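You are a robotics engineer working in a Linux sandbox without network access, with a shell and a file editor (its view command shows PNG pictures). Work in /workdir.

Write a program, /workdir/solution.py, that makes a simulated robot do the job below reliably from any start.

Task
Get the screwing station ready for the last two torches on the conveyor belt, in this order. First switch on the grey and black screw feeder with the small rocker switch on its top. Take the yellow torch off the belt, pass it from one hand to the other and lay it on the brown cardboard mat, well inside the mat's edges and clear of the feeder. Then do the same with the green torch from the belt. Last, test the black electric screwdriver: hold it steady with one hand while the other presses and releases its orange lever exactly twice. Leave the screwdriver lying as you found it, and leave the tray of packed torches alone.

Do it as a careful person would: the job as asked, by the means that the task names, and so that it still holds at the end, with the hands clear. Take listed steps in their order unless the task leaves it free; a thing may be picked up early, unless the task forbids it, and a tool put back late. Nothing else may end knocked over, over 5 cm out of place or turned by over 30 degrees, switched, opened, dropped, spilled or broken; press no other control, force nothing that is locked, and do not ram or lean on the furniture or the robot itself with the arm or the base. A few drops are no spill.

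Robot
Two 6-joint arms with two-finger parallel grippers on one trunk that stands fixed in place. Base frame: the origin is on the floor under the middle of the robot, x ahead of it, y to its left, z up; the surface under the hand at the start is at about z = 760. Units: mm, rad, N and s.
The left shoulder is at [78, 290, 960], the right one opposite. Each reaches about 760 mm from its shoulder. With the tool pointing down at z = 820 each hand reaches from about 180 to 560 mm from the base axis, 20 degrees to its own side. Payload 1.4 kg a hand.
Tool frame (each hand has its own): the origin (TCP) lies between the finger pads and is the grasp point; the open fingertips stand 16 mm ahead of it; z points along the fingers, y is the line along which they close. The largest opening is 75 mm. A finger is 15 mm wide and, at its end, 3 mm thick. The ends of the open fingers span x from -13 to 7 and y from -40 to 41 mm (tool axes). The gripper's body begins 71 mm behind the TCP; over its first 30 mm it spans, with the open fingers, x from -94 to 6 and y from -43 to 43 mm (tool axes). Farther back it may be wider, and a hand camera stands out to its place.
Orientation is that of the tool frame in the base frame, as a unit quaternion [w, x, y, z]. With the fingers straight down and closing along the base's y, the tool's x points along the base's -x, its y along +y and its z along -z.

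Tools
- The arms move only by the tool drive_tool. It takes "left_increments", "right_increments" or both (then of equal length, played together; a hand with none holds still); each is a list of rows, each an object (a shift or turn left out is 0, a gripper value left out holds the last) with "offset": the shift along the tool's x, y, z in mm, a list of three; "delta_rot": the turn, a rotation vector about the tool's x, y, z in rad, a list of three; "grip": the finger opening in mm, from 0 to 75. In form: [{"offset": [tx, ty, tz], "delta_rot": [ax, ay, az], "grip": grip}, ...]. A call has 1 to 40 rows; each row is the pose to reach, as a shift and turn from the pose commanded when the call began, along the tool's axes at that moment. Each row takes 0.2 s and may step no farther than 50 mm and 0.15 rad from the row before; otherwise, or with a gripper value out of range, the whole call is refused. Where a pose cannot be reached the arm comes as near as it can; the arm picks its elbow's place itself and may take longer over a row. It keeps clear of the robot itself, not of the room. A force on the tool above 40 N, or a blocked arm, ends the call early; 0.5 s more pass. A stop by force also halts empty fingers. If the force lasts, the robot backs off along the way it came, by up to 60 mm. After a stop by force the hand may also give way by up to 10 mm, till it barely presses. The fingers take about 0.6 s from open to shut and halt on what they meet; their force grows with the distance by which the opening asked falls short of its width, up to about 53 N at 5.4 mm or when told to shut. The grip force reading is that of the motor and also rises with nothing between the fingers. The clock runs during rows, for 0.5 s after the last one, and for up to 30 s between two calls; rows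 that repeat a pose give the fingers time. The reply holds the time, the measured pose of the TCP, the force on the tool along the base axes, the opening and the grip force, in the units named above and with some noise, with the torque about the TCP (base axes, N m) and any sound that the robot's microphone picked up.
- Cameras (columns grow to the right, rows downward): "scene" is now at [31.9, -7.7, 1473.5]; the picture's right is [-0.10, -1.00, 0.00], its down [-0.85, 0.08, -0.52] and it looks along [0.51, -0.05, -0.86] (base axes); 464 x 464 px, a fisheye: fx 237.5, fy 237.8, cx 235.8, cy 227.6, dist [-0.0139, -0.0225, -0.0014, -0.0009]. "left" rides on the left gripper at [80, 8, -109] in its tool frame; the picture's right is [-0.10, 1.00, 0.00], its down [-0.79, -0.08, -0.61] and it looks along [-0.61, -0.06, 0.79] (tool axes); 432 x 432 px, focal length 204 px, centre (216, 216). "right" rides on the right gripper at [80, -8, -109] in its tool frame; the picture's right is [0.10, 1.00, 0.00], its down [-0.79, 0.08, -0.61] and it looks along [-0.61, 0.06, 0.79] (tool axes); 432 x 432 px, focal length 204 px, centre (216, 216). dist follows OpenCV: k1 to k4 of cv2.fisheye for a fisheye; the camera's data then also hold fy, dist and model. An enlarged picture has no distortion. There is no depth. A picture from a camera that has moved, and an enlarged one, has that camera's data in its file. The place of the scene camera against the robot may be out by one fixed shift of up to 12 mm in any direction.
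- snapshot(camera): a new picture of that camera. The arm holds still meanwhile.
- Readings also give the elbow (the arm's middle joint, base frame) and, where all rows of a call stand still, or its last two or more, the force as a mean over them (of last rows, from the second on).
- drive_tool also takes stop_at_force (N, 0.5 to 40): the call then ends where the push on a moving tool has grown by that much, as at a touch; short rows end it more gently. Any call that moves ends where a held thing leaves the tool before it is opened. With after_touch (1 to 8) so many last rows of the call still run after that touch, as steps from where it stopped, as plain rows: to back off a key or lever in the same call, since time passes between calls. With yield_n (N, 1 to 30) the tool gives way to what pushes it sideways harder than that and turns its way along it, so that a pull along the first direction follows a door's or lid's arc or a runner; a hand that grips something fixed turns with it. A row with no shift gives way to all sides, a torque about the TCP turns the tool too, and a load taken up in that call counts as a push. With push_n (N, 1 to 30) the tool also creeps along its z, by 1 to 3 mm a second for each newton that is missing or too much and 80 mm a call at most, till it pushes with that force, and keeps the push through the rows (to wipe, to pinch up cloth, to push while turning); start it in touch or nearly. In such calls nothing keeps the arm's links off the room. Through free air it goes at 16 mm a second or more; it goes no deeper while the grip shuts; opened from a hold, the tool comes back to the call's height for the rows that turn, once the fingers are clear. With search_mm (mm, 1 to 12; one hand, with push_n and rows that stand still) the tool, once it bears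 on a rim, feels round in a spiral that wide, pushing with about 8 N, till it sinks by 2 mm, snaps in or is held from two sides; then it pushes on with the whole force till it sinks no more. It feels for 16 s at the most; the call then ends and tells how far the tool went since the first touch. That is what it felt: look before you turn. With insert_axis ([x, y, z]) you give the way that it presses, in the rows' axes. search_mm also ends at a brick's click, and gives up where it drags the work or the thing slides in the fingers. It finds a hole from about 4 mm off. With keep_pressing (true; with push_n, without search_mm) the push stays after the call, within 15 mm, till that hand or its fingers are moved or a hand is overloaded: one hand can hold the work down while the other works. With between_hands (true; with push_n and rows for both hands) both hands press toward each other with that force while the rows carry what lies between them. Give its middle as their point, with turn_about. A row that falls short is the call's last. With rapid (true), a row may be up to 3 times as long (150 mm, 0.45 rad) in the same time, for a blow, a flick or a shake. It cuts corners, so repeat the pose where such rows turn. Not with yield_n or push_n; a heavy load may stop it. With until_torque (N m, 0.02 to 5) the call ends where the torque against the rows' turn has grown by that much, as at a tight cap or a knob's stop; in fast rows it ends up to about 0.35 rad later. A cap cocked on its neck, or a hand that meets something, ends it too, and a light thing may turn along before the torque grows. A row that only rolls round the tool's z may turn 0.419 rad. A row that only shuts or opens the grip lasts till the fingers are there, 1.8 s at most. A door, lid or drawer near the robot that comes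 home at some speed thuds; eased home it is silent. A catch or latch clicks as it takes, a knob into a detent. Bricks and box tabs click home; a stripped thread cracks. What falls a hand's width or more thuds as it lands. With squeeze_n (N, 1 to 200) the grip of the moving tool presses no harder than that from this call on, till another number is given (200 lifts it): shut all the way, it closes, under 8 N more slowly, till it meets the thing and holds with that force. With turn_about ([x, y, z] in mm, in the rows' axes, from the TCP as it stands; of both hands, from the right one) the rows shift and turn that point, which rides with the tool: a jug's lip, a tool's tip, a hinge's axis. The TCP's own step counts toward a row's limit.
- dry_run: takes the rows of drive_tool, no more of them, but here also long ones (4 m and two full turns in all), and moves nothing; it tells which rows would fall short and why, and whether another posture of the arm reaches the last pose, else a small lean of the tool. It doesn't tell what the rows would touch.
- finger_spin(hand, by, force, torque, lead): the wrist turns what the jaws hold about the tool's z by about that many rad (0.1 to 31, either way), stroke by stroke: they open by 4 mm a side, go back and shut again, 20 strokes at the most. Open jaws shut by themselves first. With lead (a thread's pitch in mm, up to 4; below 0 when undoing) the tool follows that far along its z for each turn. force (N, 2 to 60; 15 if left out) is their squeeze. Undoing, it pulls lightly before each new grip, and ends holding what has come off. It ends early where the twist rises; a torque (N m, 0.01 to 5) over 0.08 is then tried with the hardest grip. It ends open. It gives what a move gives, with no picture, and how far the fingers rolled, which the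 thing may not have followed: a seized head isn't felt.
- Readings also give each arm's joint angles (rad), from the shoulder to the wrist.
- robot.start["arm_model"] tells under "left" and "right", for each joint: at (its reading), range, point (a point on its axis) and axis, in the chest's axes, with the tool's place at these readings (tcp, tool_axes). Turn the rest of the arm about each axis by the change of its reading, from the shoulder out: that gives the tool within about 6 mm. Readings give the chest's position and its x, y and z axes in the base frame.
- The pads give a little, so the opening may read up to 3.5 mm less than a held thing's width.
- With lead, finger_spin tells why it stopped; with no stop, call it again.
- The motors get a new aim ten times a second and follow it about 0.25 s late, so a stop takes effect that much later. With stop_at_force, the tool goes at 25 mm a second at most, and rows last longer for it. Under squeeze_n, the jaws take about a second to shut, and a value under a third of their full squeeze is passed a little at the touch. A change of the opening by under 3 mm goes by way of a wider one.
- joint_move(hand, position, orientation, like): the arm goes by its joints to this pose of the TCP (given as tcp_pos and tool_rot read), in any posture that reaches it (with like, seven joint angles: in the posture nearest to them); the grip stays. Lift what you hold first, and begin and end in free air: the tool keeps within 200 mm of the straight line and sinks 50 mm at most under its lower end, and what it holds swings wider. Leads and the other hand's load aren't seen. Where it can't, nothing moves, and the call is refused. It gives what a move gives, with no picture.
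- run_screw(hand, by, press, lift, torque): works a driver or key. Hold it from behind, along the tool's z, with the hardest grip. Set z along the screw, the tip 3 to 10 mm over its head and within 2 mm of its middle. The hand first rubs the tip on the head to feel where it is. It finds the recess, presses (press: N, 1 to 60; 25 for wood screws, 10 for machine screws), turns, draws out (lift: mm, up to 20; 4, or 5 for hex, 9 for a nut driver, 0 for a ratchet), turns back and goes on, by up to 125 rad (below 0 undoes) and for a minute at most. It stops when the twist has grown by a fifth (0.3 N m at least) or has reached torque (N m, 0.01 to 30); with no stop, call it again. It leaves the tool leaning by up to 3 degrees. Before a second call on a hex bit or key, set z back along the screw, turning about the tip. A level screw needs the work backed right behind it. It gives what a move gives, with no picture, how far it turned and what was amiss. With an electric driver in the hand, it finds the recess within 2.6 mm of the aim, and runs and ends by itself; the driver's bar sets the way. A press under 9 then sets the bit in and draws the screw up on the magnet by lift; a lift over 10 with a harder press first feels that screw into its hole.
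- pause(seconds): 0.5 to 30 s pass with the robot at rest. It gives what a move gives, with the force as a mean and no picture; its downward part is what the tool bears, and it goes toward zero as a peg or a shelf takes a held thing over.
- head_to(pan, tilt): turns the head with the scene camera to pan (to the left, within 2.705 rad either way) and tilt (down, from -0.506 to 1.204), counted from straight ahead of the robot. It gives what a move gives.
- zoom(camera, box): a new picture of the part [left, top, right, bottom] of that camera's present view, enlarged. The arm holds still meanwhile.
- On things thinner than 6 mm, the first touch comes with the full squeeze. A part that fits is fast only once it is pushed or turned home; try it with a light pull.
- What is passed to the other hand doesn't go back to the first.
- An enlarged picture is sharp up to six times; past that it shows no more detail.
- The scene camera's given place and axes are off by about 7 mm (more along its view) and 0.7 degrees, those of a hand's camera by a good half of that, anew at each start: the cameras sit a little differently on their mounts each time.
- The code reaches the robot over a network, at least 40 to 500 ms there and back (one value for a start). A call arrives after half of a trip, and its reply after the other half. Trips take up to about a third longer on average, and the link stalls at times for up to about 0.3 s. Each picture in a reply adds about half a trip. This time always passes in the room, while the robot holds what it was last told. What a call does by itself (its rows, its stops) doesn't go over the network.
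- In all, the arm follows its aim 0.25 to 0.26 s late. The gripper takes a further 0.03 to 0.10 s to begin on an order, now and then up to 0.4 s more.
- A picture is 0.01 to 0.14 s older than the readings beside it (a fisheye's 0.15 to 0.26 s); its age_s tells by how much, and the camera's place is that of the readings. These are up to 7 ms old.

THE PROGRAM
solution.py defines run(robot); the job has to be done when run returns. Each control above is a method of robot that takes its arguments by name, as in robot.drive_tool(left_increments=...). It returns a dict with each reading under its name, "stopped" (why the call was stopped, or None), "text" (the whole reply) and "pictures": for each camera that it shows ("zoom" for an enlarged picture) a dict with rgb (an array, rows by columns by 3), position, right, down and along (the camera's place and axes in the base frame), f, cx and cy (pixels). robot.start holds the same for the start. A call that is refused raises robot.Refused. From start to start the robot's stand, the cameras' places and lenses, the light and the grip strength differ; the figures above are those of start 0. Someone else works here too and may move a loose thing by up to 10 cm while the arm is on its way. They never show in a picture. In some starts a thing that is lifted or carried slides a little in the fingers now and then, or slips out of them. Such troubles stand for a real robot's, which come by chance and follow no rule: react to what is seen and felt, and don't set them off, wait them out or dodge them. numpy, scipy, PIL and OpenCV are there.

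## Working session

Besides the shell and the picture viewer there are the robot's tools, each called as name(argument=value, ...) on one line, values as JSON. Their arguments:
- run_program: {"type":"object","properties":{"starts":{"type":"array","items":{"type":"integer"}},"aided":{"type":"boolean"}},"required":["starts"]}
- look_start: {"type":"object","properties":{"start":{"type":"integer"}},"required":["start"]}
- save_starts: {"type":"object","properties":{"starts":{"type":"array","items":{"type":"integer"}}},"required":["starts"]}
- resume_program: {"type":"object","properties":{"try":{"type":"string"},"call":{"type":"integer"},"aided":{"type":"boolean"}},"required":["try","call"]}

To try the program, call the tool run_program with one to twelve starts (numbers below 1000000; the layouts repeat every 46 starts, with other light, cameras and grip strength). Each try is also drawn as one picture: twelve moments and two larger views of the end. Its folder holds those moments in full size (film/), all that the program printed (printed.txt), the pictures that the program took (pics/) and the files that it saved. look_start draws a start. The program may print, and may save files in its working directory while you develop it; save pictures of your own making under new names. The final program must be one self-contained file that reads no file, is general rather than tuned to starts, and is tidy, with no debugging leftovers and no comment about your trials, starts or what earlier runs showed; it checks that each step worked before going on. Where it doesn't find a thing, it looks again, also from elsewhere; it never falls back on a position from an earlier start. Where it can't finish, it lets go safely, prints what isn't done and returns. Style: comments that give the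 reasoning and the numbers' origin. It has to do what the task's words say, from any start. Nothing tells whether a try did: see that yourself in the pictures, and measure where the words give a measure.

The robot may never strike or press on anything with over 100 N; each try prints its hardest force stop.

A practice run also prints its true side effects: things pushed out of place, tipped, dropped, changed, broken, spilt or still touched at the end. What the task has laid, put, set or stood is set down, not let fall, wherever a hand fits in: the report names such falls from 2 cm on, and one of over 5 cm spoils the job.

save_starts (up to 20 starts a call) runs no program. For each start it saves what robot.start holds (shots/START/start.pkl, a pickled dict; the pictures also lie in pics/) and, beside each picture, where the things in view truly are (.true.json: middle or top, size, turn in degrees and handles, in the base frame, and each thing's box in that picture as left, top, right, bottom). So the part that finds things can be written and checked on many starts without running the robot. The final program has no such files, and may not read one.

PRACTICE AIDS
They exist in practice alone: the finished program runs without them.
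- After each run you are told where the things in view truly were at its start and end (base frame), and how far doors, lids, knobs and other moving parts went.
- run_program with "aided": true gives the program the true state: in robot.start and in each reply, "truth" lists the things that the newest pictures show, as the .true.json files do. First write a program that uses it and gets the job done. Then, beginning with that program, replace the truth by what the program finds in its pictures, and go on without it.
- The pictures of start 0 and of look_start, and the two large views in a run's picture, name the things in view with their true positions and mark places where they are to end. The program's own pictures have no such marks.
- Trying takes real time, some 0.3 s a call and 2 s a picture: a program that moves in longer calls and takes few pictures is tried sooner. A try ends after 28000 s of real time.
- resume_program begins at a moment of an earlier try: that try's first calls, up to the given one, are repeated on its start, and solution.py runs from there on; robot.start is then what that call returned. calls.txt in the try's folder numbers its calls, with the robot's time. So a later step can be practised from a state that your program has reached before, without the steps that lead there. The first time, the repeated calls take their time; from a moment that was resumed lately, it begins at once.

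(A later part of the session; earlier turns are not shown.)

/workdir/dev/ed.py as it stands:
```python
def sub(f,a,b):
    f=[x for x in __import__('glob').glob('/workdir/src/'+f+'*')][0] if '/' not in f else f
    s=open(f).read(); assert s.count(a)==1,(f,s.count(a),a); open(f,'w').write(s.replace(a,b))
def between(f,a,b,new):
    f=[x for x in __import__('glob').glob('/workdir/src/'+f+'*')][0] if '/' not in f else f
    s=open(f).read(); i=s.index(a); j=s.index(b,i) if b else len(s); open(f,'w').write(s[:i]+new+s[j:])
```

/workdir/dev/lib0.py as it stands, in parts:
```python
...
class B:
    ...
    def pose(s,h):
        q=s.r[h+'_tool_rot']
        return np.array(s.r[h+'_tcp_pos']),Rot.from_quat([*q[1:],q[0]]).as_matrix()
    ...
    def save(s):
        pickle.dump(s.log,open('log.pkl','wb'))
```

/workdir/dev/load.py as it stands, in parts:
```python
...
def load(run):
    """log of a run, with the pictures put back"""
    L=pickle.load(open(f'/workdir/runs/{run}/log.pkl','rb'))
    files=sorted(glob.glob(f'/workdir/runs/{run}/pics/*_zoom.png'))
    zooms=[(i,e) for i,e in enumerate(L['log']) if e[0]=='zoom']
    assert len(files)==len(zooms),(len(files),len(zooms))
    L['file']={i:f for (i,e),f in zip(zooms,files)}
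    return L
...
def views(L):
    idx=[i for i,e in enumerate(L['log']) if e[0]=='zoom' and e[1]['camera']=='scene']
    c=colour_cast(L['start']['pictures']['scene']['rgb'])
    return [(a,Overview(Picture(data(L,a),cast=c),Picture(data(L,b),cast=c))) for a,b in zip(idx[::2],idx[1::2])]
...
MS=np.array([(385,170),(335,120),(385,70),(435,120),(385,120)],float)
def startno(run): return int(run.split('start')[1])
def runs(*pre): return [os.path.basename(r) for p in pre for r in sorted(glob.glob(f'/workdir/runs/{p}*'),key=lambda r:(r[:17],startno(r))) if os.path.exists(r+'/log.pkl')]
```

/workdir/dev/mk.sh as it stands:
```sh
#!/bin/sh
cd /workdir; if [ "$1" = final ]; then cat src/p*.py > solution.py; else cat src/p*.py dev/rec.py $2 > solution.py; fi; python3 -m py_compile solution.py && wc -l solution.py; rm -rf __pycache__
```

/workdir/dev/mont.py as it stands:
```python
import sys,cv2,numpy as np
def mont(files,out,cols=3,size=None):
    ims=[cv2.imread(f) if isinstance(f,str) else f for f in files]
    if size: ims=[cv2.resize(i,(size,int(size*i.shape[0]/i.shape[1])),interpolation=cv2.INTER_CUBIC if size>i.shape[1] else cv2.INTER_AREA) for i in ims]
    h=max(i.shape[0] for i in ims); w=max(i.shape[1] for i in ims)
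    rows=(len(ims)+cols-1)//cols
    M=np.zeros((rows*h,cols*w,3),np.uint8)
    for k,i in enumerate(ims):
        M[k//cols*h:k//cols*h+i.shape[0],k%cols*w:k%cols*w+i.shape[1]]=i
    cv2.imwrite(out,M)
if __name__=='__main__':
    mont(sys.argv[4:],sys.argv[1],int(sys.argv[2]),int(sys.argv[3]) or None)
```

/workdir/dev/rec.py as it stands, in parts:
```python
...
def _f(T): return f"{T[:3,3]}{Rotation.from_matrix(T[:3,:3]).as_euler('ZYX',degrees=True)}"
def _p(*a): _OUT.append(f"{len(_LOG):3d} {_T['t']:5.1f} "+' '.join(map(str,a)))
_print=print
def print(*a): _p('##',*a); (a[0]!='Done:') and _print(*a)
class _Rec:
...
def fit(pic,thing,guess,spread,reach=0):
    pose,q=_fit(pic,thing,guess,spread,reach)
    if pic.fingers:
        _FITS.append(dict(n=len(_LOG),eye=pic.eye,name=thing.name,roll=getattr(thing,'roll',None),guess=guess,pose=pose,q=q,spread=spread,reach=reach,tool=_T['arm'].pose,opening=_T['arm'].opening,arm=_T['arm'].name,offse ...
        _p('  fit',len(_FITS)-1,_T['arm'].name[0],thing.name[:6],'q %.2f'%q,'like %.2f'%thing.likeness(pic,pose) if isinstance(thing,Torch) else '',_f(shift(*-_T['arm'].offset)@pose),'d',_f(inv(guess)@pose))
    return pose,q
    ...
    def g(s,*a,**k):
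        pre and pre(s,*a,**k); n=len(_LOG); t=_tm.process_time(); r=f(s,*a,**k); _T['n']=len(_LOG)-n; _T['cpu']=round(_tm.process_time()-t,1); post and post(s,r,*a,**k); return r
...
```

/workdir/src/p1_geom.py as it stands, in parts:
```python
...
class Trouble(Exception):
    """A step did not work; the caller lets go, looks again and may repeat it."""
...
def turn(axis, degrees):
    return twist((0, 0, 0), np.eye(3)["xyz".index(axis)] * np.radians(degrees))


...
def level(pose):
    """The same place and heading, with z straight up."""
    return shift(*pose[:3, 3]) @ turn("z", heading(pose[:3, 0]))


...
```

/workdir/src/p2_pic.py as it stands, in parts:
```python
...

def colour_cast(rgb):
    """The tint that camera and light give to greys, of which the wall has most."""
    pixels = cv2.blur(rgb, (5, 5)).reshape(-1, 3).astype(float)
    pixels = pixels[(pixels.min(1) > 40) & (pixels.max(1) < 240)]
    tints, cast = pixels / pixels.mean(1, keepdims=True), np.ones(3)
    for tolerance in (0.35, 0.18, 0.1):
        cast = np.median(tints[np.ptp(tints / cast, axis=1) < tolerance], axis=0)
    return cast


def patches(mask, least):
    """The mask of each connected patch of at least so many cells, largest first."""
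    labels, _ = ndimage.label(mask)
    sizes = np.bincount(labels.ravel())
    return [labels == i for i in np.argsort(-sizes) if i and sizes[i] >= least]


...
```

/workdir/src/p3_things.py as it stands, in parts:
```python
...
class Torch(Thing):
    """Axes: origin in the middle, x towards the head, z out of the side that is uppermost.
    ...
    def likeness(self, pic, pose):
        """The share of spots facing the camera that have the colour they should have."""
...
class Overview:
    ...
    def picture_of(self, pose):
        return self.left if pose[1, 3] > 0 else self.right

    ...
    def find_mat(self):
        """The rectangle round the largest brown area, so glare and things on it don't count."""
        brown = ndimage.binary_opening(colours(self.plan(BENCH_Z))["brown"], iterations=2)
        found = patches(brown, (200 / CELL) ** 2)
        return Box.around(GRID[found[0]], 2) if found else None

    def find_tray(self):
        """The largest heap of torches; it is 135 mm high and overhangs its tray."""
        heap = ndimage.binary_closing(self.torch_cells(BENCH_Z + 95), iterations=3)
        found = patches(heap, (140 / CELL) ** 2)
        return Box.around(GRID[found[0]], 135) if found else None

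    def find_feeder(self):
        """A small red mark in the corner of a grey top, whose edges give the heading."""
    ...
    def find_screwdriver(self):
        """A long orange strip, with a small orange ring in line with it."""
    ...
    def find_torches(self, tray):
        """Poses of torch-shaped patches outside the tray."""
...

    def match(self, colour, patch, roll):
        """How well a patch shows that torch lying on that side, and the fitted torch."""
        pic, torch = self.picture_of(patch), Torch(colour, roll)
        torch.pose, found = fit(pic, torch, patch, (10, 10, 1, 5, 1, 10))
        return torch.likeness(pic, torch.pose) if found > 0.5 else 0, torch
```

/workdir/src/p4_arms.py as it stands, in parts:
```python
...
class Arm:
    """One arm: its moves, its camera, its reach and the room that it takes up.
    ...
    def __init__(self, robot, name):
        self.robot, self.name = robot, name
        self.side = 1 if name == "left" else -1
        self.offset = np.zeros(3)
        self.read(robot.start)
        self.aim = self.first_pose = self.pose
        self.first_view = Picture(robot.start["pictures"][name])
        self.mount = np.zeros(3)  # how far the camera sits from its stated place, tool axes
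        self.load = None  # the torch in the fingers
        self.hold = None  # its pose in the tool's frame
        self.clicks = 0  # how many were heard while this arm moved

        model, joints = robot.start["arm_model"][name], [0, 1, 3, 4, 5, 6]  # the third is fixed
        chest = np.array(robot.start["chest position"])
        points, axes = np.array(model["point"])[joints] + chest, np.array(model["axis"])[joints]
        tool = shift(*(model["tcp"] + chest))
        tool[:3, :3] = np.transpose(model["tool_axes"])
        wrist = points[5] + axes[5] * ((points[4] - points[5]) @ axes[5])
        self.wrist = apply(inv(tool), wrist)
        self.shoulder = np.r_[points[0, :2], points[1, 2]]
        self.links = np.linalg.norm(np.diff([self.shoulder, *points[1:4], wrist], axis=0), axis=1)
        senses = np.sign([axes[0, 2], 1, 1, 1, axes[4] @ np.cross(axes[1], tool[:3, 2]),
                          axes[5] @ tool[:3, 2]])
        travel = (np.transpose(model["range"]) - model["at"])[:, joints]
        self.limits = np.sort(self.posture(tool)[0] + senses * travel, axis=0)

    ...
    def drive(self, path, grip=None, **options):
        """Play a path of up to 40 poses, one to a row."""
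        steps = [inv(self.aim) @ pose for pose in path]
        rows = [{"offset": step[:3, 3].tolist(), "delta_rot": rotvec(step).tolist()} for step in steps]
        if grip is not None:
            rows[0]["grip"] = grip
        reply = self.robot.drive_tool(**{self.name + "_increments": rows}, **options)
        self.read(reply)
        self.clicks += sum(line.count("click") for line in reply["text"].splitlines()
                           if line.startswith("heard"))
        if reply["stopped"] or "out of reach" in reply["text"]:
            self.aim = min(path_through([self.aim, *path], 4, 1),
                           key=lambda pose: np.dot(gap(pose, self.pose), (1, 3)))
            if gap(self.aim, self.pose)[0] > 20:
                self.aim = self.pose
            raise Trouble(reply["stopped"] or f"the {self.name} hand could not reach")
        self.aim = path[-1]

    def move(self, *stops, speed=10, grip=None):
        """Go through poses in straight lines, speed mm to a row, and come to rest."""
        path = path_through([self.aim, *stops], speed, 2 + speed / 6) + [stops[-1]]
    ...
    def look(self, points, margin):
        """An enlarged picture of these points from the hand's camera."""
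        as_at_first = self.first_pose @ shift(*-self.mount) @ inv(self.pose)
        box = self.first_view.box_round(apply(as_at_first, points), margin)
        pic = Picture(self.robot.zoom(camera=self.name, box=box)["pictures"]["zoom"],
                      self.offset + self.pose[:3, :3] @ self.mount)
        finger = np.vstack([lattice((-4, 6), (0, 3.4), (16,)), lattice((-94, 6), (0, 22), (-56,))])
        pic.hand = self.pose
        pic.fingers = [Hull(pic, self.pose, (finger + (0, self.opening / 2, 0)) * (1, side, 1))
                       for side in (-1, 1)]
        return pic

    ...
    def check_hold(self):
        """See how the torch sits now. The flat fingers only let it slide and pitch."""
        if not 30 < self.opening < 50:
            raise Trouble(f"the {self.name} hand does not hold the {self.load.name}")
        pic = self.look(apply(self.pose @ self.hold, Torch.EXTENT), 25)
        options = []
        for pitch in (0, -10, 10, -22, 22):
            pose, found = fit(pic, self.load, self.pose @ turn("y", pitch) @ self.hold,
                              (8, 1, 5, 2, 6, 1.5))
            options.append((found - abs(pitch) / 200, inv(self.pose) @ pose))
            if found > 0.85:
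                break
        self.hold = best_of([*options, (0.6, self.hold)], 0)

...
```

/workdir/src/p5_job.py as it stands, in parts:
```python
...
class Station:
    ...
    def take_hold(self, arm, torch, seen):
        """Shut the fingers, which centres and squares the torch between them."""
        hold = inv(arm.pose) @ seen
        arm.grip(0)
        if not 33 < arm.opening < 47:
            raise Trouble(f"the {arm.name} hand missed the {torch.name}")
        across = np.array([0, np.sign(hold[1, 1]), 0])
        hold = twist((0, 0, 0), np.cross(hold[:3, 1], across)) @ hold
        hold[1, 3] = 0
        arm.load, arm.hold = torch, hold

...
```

save_starts(starts=[140,141,142,143,144,145,146,147,148,149,150,151,152,153,154,155,156,157,158,34])

```text
shots/140: start.pkl, pics/000_scene.true.json, pics/000_right.true.json, pics/000_left.true.json
shots/141: start.pkl, pics/000_scene.true.json, pics/000_right.true.json, pics/000_left.true.json
shots/142: start.pkl, pics/000_scene.true.json, pics/000_right.true.json, pics/000_left.true.json
shots/143: start.pkl, pics/000_scene.true.json, pics/000_right.true.json, pics/000_left.true.json
shots/144: start.pkl, pics/000_scene.true.json, pics/000_right.true.json, pics/000_left.true.json
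shots/145: start.pkl, pics/000_scene.true.json, pics/000_right.true.json, pics/000_left.true.json
shots/146: start.pkl, pics/000_scene.true.json, pics/000_right.true.json, pics/000_left.true.json
shots/147: start.pkl, pics/000_scene.true.json, pics/000_right.true.json, pics/000_left.true.json
shots/148: start.pkl, pics/000_scene.true.json, pics/000_right.true.json, pics/000_left.true.json
shots/149: start.pkl, pics/000_scene.true.json, pics/000_right.true.json, pics/000_left.true.json
shots/150: start.pkl, pics/000_scene.true.json, pics/000_right.true.json, pics/000_left.true.json
shots/151: start.pkl, pics/000_scene.true.json, pics/000_right.true.json, pics/000_left.true.json
shots/152: start.pkl, pics/000_scene.true.json, pics/000_right.true.json, pics/000_left.true.json
shots/153: start.pkl, pics/000_scene.true.json, pics/000_right.true.json, pics/000_left.true.json
shots/154: start.pkl, pics/000_scene.true.json, pics/000_right.true.json, pics/000_left.true.json
shots/155: start.pkl, pics/000_scene.true.json, pics/000_right.true.json, pics/000_left.true.json
shots/156: start.pkl, pics/000_scene.true.json, pics/000_right.true.json, pics/000_left.true.json
shots/157: start.pkl, pics/000_scene.true.json, pics/000_right.true.json, pics/000_left.true.json
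shots/158: start.pkl, pics/000_scene.true.json, pics/000_right.true.json, pics/000_left.true.json
shots/34: start.pkl, pics/000_scene.true.json, pics/000_right.true.json, pics/000_left.true.json
```

```bash
cd /workdir && ls shots | tr '\n' ' '; cat dev/common.py
```

```text
0 1 10 100 101 102 103 104 105 106 107 108 109 11 110 111 112 113 114 115 116 117 118 119 12 120 121 122 123 124 125 126 127 128 129 13 130 131 132 133 134 135 136 137 138 139 14 140 141 142 143 144 145 146 147 148 149 15 150 151 152 153 154 155 156 157 158 16 17 18 19 2 20 21 22 23 24 25 26 27 28 29 3 30 31 32 33 34 35 36 37 38 39 4 40 41 42 43 44 45 5 6 7 8 9 import sys,pickle,glob
sys.path.insert(0,'/workdir/dev')
from mont import mont
for f in sorted(glob.glob('/workdir/src/p*.py')): exec(compile(open(f).read(),f,'exec'))
np.set_printoptions(precision=1,suppress=True,linewidth=170)
def rpose(r,h):
    q=r[h+'_tool_rot']; T=shift(*r[h+'_tcp_pos']); T[:3,:3]=Rotation.from_quat([*q[1:],q[0]]).as_matrix(); return T
def fmt(T): return f"{T[:3,3]} ypr {Rotation.from_matrix(T[:3,:3]).as_euler('ZYX',degrees=True)}"
def draw(pic,pts,W=464,txt='',crop=None):
    k=W/pic.size[0]; im=pic.rgb[...,::-1]; o=np.zeros(2)
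    if crop is not None:
        uv=pic.project(np.vstack(pts)); c=(uv.max(0)+uv.min(0))/2; h=min(np.ptp(uv,axis=0).max()/2*crop,pic.size[0]/2); o=c-h; k=W/(2*h)
    im=cv2.warpAffine(im,np.array([[k,0,-o[0]*k],[0,k,-o[1]*k]]),(W,W),flags=cv2.INTER_CUBIC).clip(0,255).astype(np.uint8).copy()
    for P,col in zip(pts,[(255,0,255),(255,255,0),(0,0,255),(255,255,255)]):
        if len(P):
            for u in (pic.project(P)-o)*k: cv2.circle(im,tuple(np.round(u*16).astype(int)),20,col,-1,cv2.LINE_AA,4)
    cv2.putText(im,txt,(5,W-8),0,0.5,(255,255,0)); return im
```

```bash
cd /workdir && cat > dev/b1.py <<'E'
from load import *
R=[]
for d in sorted(glob.glob('/workdir/shots/*'),key=lambda d:int(d.split('/')[-1])):
    S=pickle.load(open(d+'/start.pkl','rb')); n=int(d.split('/')[-1]); row=[n]
    for c in ('scene','left','right'):
        rgb=cv2.blur(S['pictures'][c]['rgb'],(3,3)).astype(float); r,g,b=np.moveaxis(rgb,-1,0)
        y=(g-b>25)&(g-b>.55*g)&(r>.85*g)&(r<1.4*g)
        row+=[np.percentile(g[y],75) if y.sum()>50 else 0, rgb[rgb.max(2)>3].mean()]
    R.append(row)
R=np.array(R); print(np.percentile(R[:,1:],[0,2,10,50,90,98,100],axis=0))
o=np.argsort(R[:,1]); print(R[o[:8]]); print(R[o[-4:]])
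o2=np.argsort(R[:,4]); print(R[o2[:3]],R[o2[-3:]])
ims=[np.array(Image.open(f'/workdir/shots/{int(n)}/pics/000_scene.png').convert('RGB').resize((320,320))) for n in R[np.r_[o[:8],o[-4:]],0]]
Image.fromarray(np.vstack([np.hstack(ims[i:i+4]) for i in (0,4,8)])).save('/tmp/a.png')
E
python3 dev/b1.py
```

```text
[[ 75.   29.7 154.   47.7  66.   53.5]
 [138.   64.1 176.3  54.1  82.6  56. ]
 [147.4  68.4 190.   61.5  96.   59.3]
 [167.   77.  213.   72.3 112.   66.7]
 [180.   83.7 238.6  82.4 173.8  74.7]
 [184.8  87.1 248.7  86.  192.   79.2]
 [199.   91.6 252.   86.6 204.   83.1]]
[[ 34.   75.   29.7 196.   63.8 115.   61.6]
 [133.  135.   66.  180.   53.9 111.   62.8]
 [120.  138.   77.  154.   47.7  66.   53.5]
 [ 18.  138.   87.4 185.   61.2 120.   72.8]
 [ 30.  141.   77.1 225.   76.2 107.   65.7]
 [158.  142.   68.3 224.   76.6 118.   63.4]
 [106.  143.   79.1 200.   70.  103.   64.1]
 [ 21.  143.   72.6 196.   64.6 175.   64.5]]
[[136.  183.   83.  204.   66.7 127.   74.9]
 [149.  185.   87.2 233.5  80.4 168.   68.9]
 [157.  186.   77.  215.   71.1 109.   69.1]
 [129.  199.   91.6 217.   70.1 101.   60.9]]
[[120.  138.   77.  154.   47.7  66.   53.5]
 [151.  169.   73.1 171.   51.7 159.   64.9]
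 [133.  135.   66.  180.   53.9 111.   62.8]] [[121.  154.   64.6 242.   86.  133.   66.7]
 [138.  173.   86.2 245.   86.2 113.8  67.4]
 [126.  171.   73.4 252.   86.6 142.8  75.7]]
```

View /tmp/a.png

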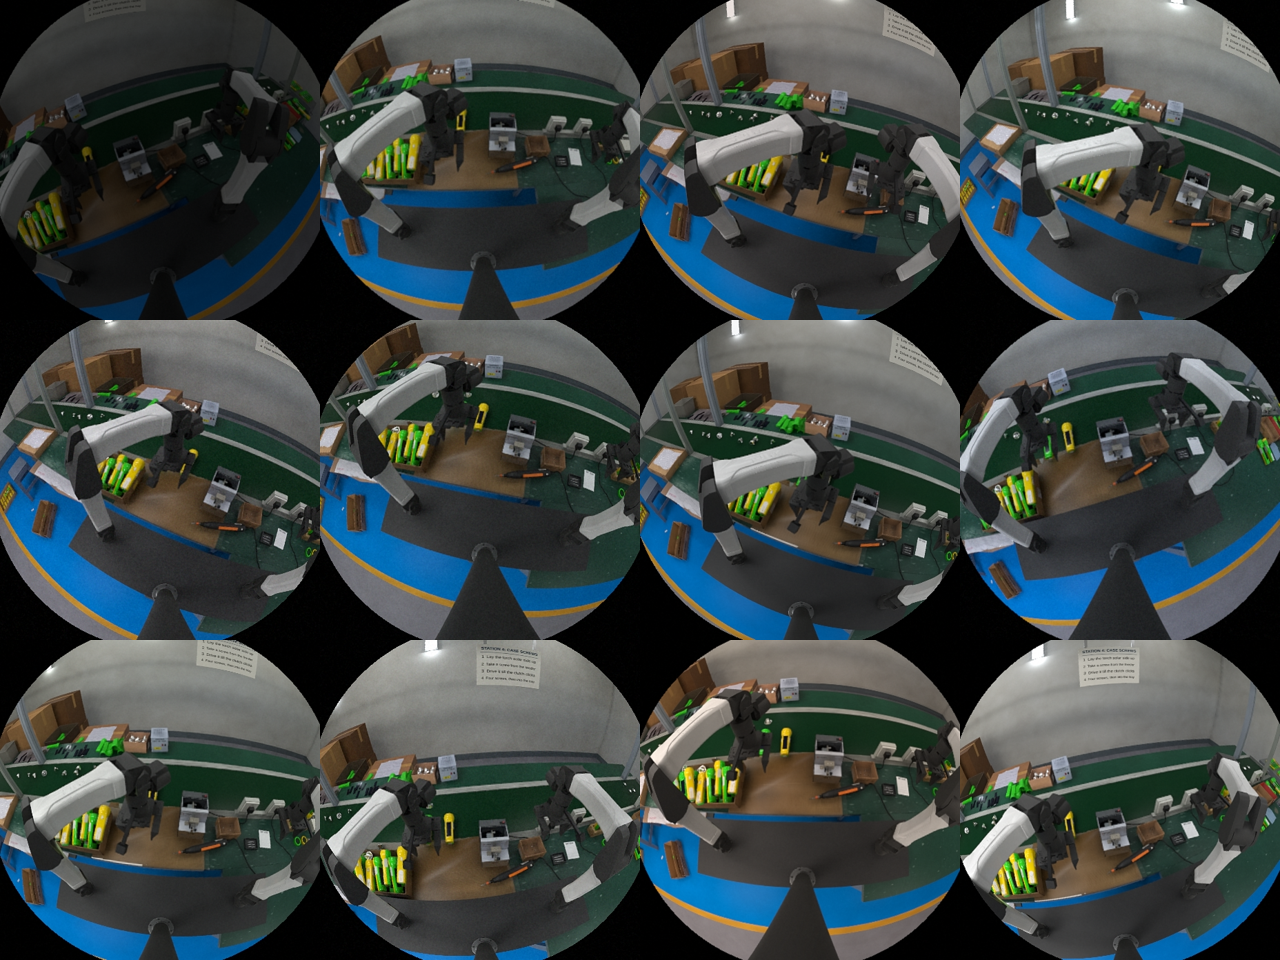

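```bash
cd /workdir && grep -B3 -A6 " q 0.11" runs/017_start32/dbg.txt | grep -v settle; python3 - <<'E'
import sys; sys.path.insert(0,'dev')
from ed import *
between('p2','def colour_cast','def patches','''def exposure(rgb, usual):
    """A wide picture's brightness against the usual; a fisheye's black corners don't count."""
    return rgb[cv2.blur(rgb, (3, 3)).max(2) > 3].mean() / usual


def colour_cast(rgb):
    """The gain and tint that the scene camera gives to greys, of which the wall has most."""
    gain = exposure(rgb, 77)
    pixels = cv2.blur(rgb, (5, 5)).reshape(-1, 3) / gain
    pixels = pixels[(pixels.min(1) > 40) & (pixels.max(1) < 240)]
    tints, cast = pixels / pixels.mean(1, keepdims=True), np.ones(3)
    for tolerance in (0.35, 0.18, 0.1):
        cast = np.median(tints[np.ptp(tints / cast, axis=1) < tolerance], axis=0)
    return gain * cast


''')
sub('p4','''        self.mount = np.zeros(3)  # how''','''        self.dimness = min(1, exposure(self.first_view.rgb, 60))
        self.mount = np.zeros(3)  # how''')
sub('p4','self.offset + self.pose[:3, :3] @ self.mount)','self.offset + self.pose[:3, :3] @ self.mount, self.dimness)')
E
cat dev/m4.py
```

```text
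 67  82.4 grip right (0,) 42.1 [351.6  18.3 856.8] F [-2.5 -2.5  1.3]
 68  82.4   fit 14 r yellow q 0.81 like 1.00 [361.9  34.1 856.3][-121.3   14.     4.3] d [ 0.3  0.2 -0.2][-0.  -0.2  0.1]
 68  82.4   fit 15 r yellow q 0.78 like 1.00 [361.5  33.5 858. ][-121.3   15.6    4. ] d [ 1.4  0.3 -1.5][-0.1 -8.7 -0.2]
 68  82.4   fit 16 r yellow q 0.11 like 1.00 [361.5  33.9 852.3][-122.7    5.7    3.7] d [ 0.3 -0.3 -1. ][-0.8  1.3 -0.3]
 68  82.4   fit 17 r yellow q 0.20 like 0.78 [361.2  34.3 865.9][-120.2   32.4    4. ] d [-2.   0.2  1.2][-0.4 -3.9 -0.6]
 68  82.4   fit 18 r yellow q 0.12 like 1.00 [360.7  31.8 849.8][-123.1   -7.9    4.2] d [ 1.4 -0.1  0.1][-0.3 -0.3  0.1]
 68  82.4 hold right at 18 z 5 pitch 41 open 42.1
 70  89.4 plan_spot 0.7 [397.8  30.2 783. ][180.  -3.   0.] room 69
 72  93.5   fit 19 r yellow q 0.88 like 1.00 [379.5  20.9 833.3][-179.4   -1.7    0.1] d [ 0.7 -0.1  2.2][ 0.   2.1 -0.2]
 72  93.5 hold right at 17 z 3 pitch 39 open 42.1
from load import *
from multiprocessing import Pool
def one(run):
    L=load(run); out=[]; V=views(L); tray=V[0][1].find_tray(); prev=None
    for i,v in V:
        row=[]
        for patch in v.find_torches(tray):
            pic=v.picture_of(patch); o=[]
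            for c in('yellow','green'):
                for roll in (0,90,180,270):
                    t=Torch(c,roll); p,q=fit(pic,t,patch,(10,10,1,5,1,10)); o.append((t.likeness(pic,p),q,c[0],roll))
            o.sort(reverse=True); row.append(o[:2])
        out+=row
    a=min(out,key=lambda o:o[0][0]); b=min(out,key=lambda o:o[0][1]); c=max(out,key=lambda o:o[1][0])
    f=lambda o:'%.2f/%.2f %s%d'%o
    return f"{run} n {len(out)}/{2*len(V)} rolled {sum(o[0][3]!=0 for o in out)} worst like {f(a[0])} worst q {f(b[0])} best 2nd {f(c[1])} (vs {f(c[0])})"
if __name__=='__main__':
    with Pool(2) as p: print('\n'.join(p.map(one,runs(*sys.argv[1:]))))
```

```bash
cd /workdir && cat > dev/m7.py <<'E'
from load import *
import common
from multiprocessing import Pool
def one(run):
    L=load(run); V=views(L)[:int(os.environ.get('N',6))]; M=MS[startno(run)%5]
    v=V[0][1]; mat,tray=v.find_mat(),v.find_tray()
    sh=[];qs=[];tl=[];tq=[];n=[]
    bo=common.best_of; ft=common.fit
    for i,v in V:
        def b(o,l): sh.append(sorted([x[0] for x in o]+[-9,-9])[::-1][:2]); return bo(o,l)
        common.best_of=b; f=v.find_feeder(); common.best_of=bo
        def g(*a): r=ft(*a); qs.append(r[1]); return r
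        common.fit=g; s=v.find_screwdriver(); common.fit=ft
        if s is None: qs.append(0)
        P=v.find_torches(tray); n.append(len(P))
        for c in('yellow','green'):
            o=[(0,0)]
            for patch in P:
                pic=v.picture_of(patch); t=Torch(c,0); p,q=fit(pic,t,patch,(10,10,1,5,1,10)); o.append((t.likeness(pic,p)*(q>.5),q))
            tl.append(max(o)[0]); tq.append(max(o)[1])
    sh=np.array(sh)
    return f"{run} cast {colour_cast(L['start']['pictures']['scene']['rgb']).round(2).tolist()} mat {np.sort(mat.high[:2]*2).round()} tray {np.sort(tray.high[:2]*2).round()} feeder {sh[:,0].min():.2f}/{sh[:,1].max():.2f} sd {min(qs):.2f} torch {min(tl):.2f}/{min(tq):.2f} n {''.join(map(str,n))}"
if __name__=='__main__':
    with Pool(2) as p: print('\n'.join(p.map(one,runs(*sys.argv[1:]))))
E
python3 dev/m7.py 012 013 014 017
```

```text
012_start1 cast [0.99, 0.97, 0.94] mat [322. 519.] tray [233. 251.] feeder 0.99/0.49 sd 0.96 torch 1.00/0.70 n 222233
012_start2 cast [1.07, 1.1, 1.08] mat [330. 706.] tray [223. 294.] feeder 0.99/0.39 sd 1.00 torch 0.89/0.81 n 222222
012_start3 cast [1.0, 1.0, 0.99] mat [338. 691.] tray [226. 250.] feeder 0.99/0.23 sd 0.96 torch 0.95/0.66 n 222233
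013_start5 cast [0.9, 0.91, 0.9] mat [330. 637.] tray [186. 228.] feeder 0.99/0.21 sd 1.00 torch 0.95/0.83 n 222223
013_start6 cast [1.1, 1.11, 1.09] mat [326. 534.] tray [225. 236.] feeder 1.00/0.54 sd 0.92 torch 0.89/0.72 n 222222
013_start7 cast [1.01, 0.96, 0.93] mat [334. 734.] tray [229. 280.] feeder 0.99/0.27 sd 1.00 torch 0.95/0.72 n 222233
013_start8 cast [0.89, 0.91, 0.91] mat [340. 704.] tray [236. 250.] feeder 0.99/0.92 sd 0.93 torch 0.95/0.76 n 222222
013_start9 cast [1.02, 0.98, 0.93] mat [338. 689.] tray [225. 232.] feeder 0.99/0.29 sd 0.96 torch 0.89/0.76 n 222233
013_start10 cast [1.09, 1.09, 1.03] mat [335. 625.] tray [168. 230.] feeder 0.99/0.22 sd 1.00 torch 0.89/0.82 n 222222
013_start11 cast [0.95, 1.05, 1.08] mat [324. 524.] tray [222. 236.] feeder 0.99/0.36 sd 0.96 torch 0.95/0.75 n 22
013_start12 cast [1.16, 1.11, 1.05] mat [343. 747.] tray [234. 283.] feeder 0.99/0.40 sd 0.96 torch 0.89/0.69 n 222222
014_start11 cast [0.95, 1.05, 1.08] mat [324. 526.] tray [218. 238.] feeder 0.99/0.36 sd 0.96 torch 0.95/0.77 n 22
014_start13 cast [1.03, 0.98, 0.95] mat [348. 692.] tray [218. 258.] feeder 0.99/0.24 sd 0.93 torch 0.74/0.55 n 322333
014_start14 cast [1.0, 1.03, 1.04] mat [340. 686.] tray [223. 234.] feeder 0.99/0.22 sd 0.93 torch 0.95/0.79 n 222233
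014_start15 cast [0.93, 0.93, 0.92] mat [338. 642.] tray [182. 232.] feeder 0.99/0.22 sd 0.96 torch 0.94/0.75 n 222233
014_start16 cast [0.95, 0.96, 0.96] mat [314. 514.] tray [228. 237.] feeder 0.99/0.40 sd 1.00 torch 1.00/0.83 n 222233
014_start17 cast [0.91, 0.94, 0.94] mat [340. 758.] tray [232. 300.] feeder 0.99/0.90 sd 0.96 torch 1.00/0.83 n 222233
014_start18 cast [1.13, 1.15, 1.13] mat [335. 707.] tray [233. 256.] feeder 0.99/0.22 sd 0.96 torch 0.95/0.81 n 222233
014_start19 cast [1.07, 1.09, 1.07] mat [338. 698.] tray [232. 241.] feeder 0.99/0.92 sd 0.95 torch 0.89/0.78 n 222232
014_start20 cast [0.97, 0.98, 0.99] mat [337. 642.] tray [184. 234.] feeder 0.99/0.22 sd 0.99 torch 0.95/0.72 n 222233
014_start21 cast [0.9, 0.94, 0.98] mat [325. 525.] tray [231. 236.] feeder 0.99/0.38 sd 0.96 torch 1.00/0.79 n 22
017_start26 cast [1.04, 1.02, 1.0] mat [320. 521.] tray [230. 238.] feeder 0.99/0.52 sd 0.99 torch 1.00/0.80 n 222233
017_start27 cast [1.07, 1.04, 1.01] mat [339. 761.] tray [231. 296.] feeder 0.99/0.30 sd 0.96 torch 0.89/0.76 n 222233
017_start28 cast [1.08, 1.03, 1.01] mat [336. 698.] tray [232. 248.] feeder 0.99/0.22 sd 0.96 torch 0.95/0.72 n 222233
017_start29 cast [1.1, 1.09, 1.04] mat [339. 699.] tray [232. 236.] feeder 0.99/0.22 sd 0.95 torch 0.95/0.68 n 222233
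017_start30 cast [1.0, 1.0, 1.01] mat [330. 647.] tray [191. 227.] feeder 0.99/0.22 sd 1.00 torch 0.95/0.84 n 222233
017_start31 cast [0.99, 1.01, 1.01] mat [326. 524.] tray [232. 239.] feeder 0.99/0.50 sd 0.96 torch 1.00/0.78 n 222233
017_start32 cast [1.05, 1.08, 1.07] mat [334. 738.] tray [230. 284.] feeder 0.99/0.24 sd 1.00 torch 0.89/0.65 n 222233
017_start33 cast [0.93, 0.94, 0.93] mat [335. 691.] tray [233. 245.] feeder 0.99/0.22 sd 0.98 torch 0.89/0.73 n 222233
017_start34 cast [0.38, 0.39, 0.38] mat [341. 701.] tray [234. 238.] feeder 0.99/0.82 sd 0.92 torch 0.94/0.70 n 222222
017_start35 cast [1.06, 1.08, 1.07] mat [338. 749.] tray [228. 289.] feeder 0.99/0.35 sd 0.96 torch 0.95/0.70 n 222233
```

```bash
cd /workdir && python3 - <<'E'
import sys; sys.path.insert(0,'dev')
from ed import *
sub('p4','''        self.aim = path[-1]
''','''        self.aim = path[-1]
        if self.load and self.opening < 25:
            raise Trouble(f"the {self.load.name} has slipped out of the {self.name} hand")
''')
sub('p4','''        if not 30 < self.opening < 50:
            raise Trouble(f"the {self.name} hand does not hold the {self.load.name}")
''','')
sub('p5','if not 33 < arm.opening < 47:','if not 29 < arm.opening < 47:  # the body is 32 to 41 mm across, the head 55')
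between('p3','    def match(self','','''    def match(self, colour, patch, roll):
        """How well a patch shows that torch lying on that side, and the fitted torch."""
        pic, torch = self.picture_of(patch), Torch(colour, roll)
        fits = [fit(pic, torch, level(patch) @ turn("z", yaw) @ turn("y", -3), (10, 10, 1, 5, 1, 10))
                for yaw in (0, 180)]
        torch.pose, found = max(fits, key=lambda result: result[1])
        return torch.likeness(pic, torch.pose) if found > 0.5 else 0, torch


''')
E
cat > dev/x_drop.py <<'E'
# emulated troubles
_E={}
_run2=run
def run(robot):
    rng=np.random.default_rng(int(abs(sum(robot.start['left_tcp_pos'])+sum(robot.start['right_tcp_pos']))*10)+_SEED)
    _E.update(rng=rng,drop={c:rng.choice(_KINDS) for c in('yellow','green')})
    _print('emulate',{k:str(v) for k,v in _E['drop'].items()}); _run2(robot)
_drive=Arm.drive
def _drive2(s,path,grip=None,**k):
    import inspect
    names=[f.function for f in inspect.stack(0)]
    kind=None
    if s.load and grip is None and len(path)>3:
        kind='lift' if 'pick_up' in names else 'carry' if 'pass_over' in names and 'travel' in names else 'after' if 'lay_down' in names and 'travel' in names and s.load.taker else None
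    if kind and _E['drop'].get(s.load.colour)==kind:
        del _E['drop'][s.load.colour]; n=int(_E['rng'].integers(max(1,len(path)//3),len(path)))
        _drive(s,path[:n]); load,s.load=s.load,None; _p('DROP',kind,_f(s.pose@s.hold)); _drive(s,[s.aim]*4,50); _drive(s,[s.aim]*4,0); s.load=load
        raise Trouble('emulated slip')
    _drive(s,path,grip,**k)
Arm.drive=_drive2
_SEED=0; _KINDS=['lift','carry','carry','after']
E
sh dev/mk.sh dev dev/x_drop.py
```

```text
1360 solution.py
```

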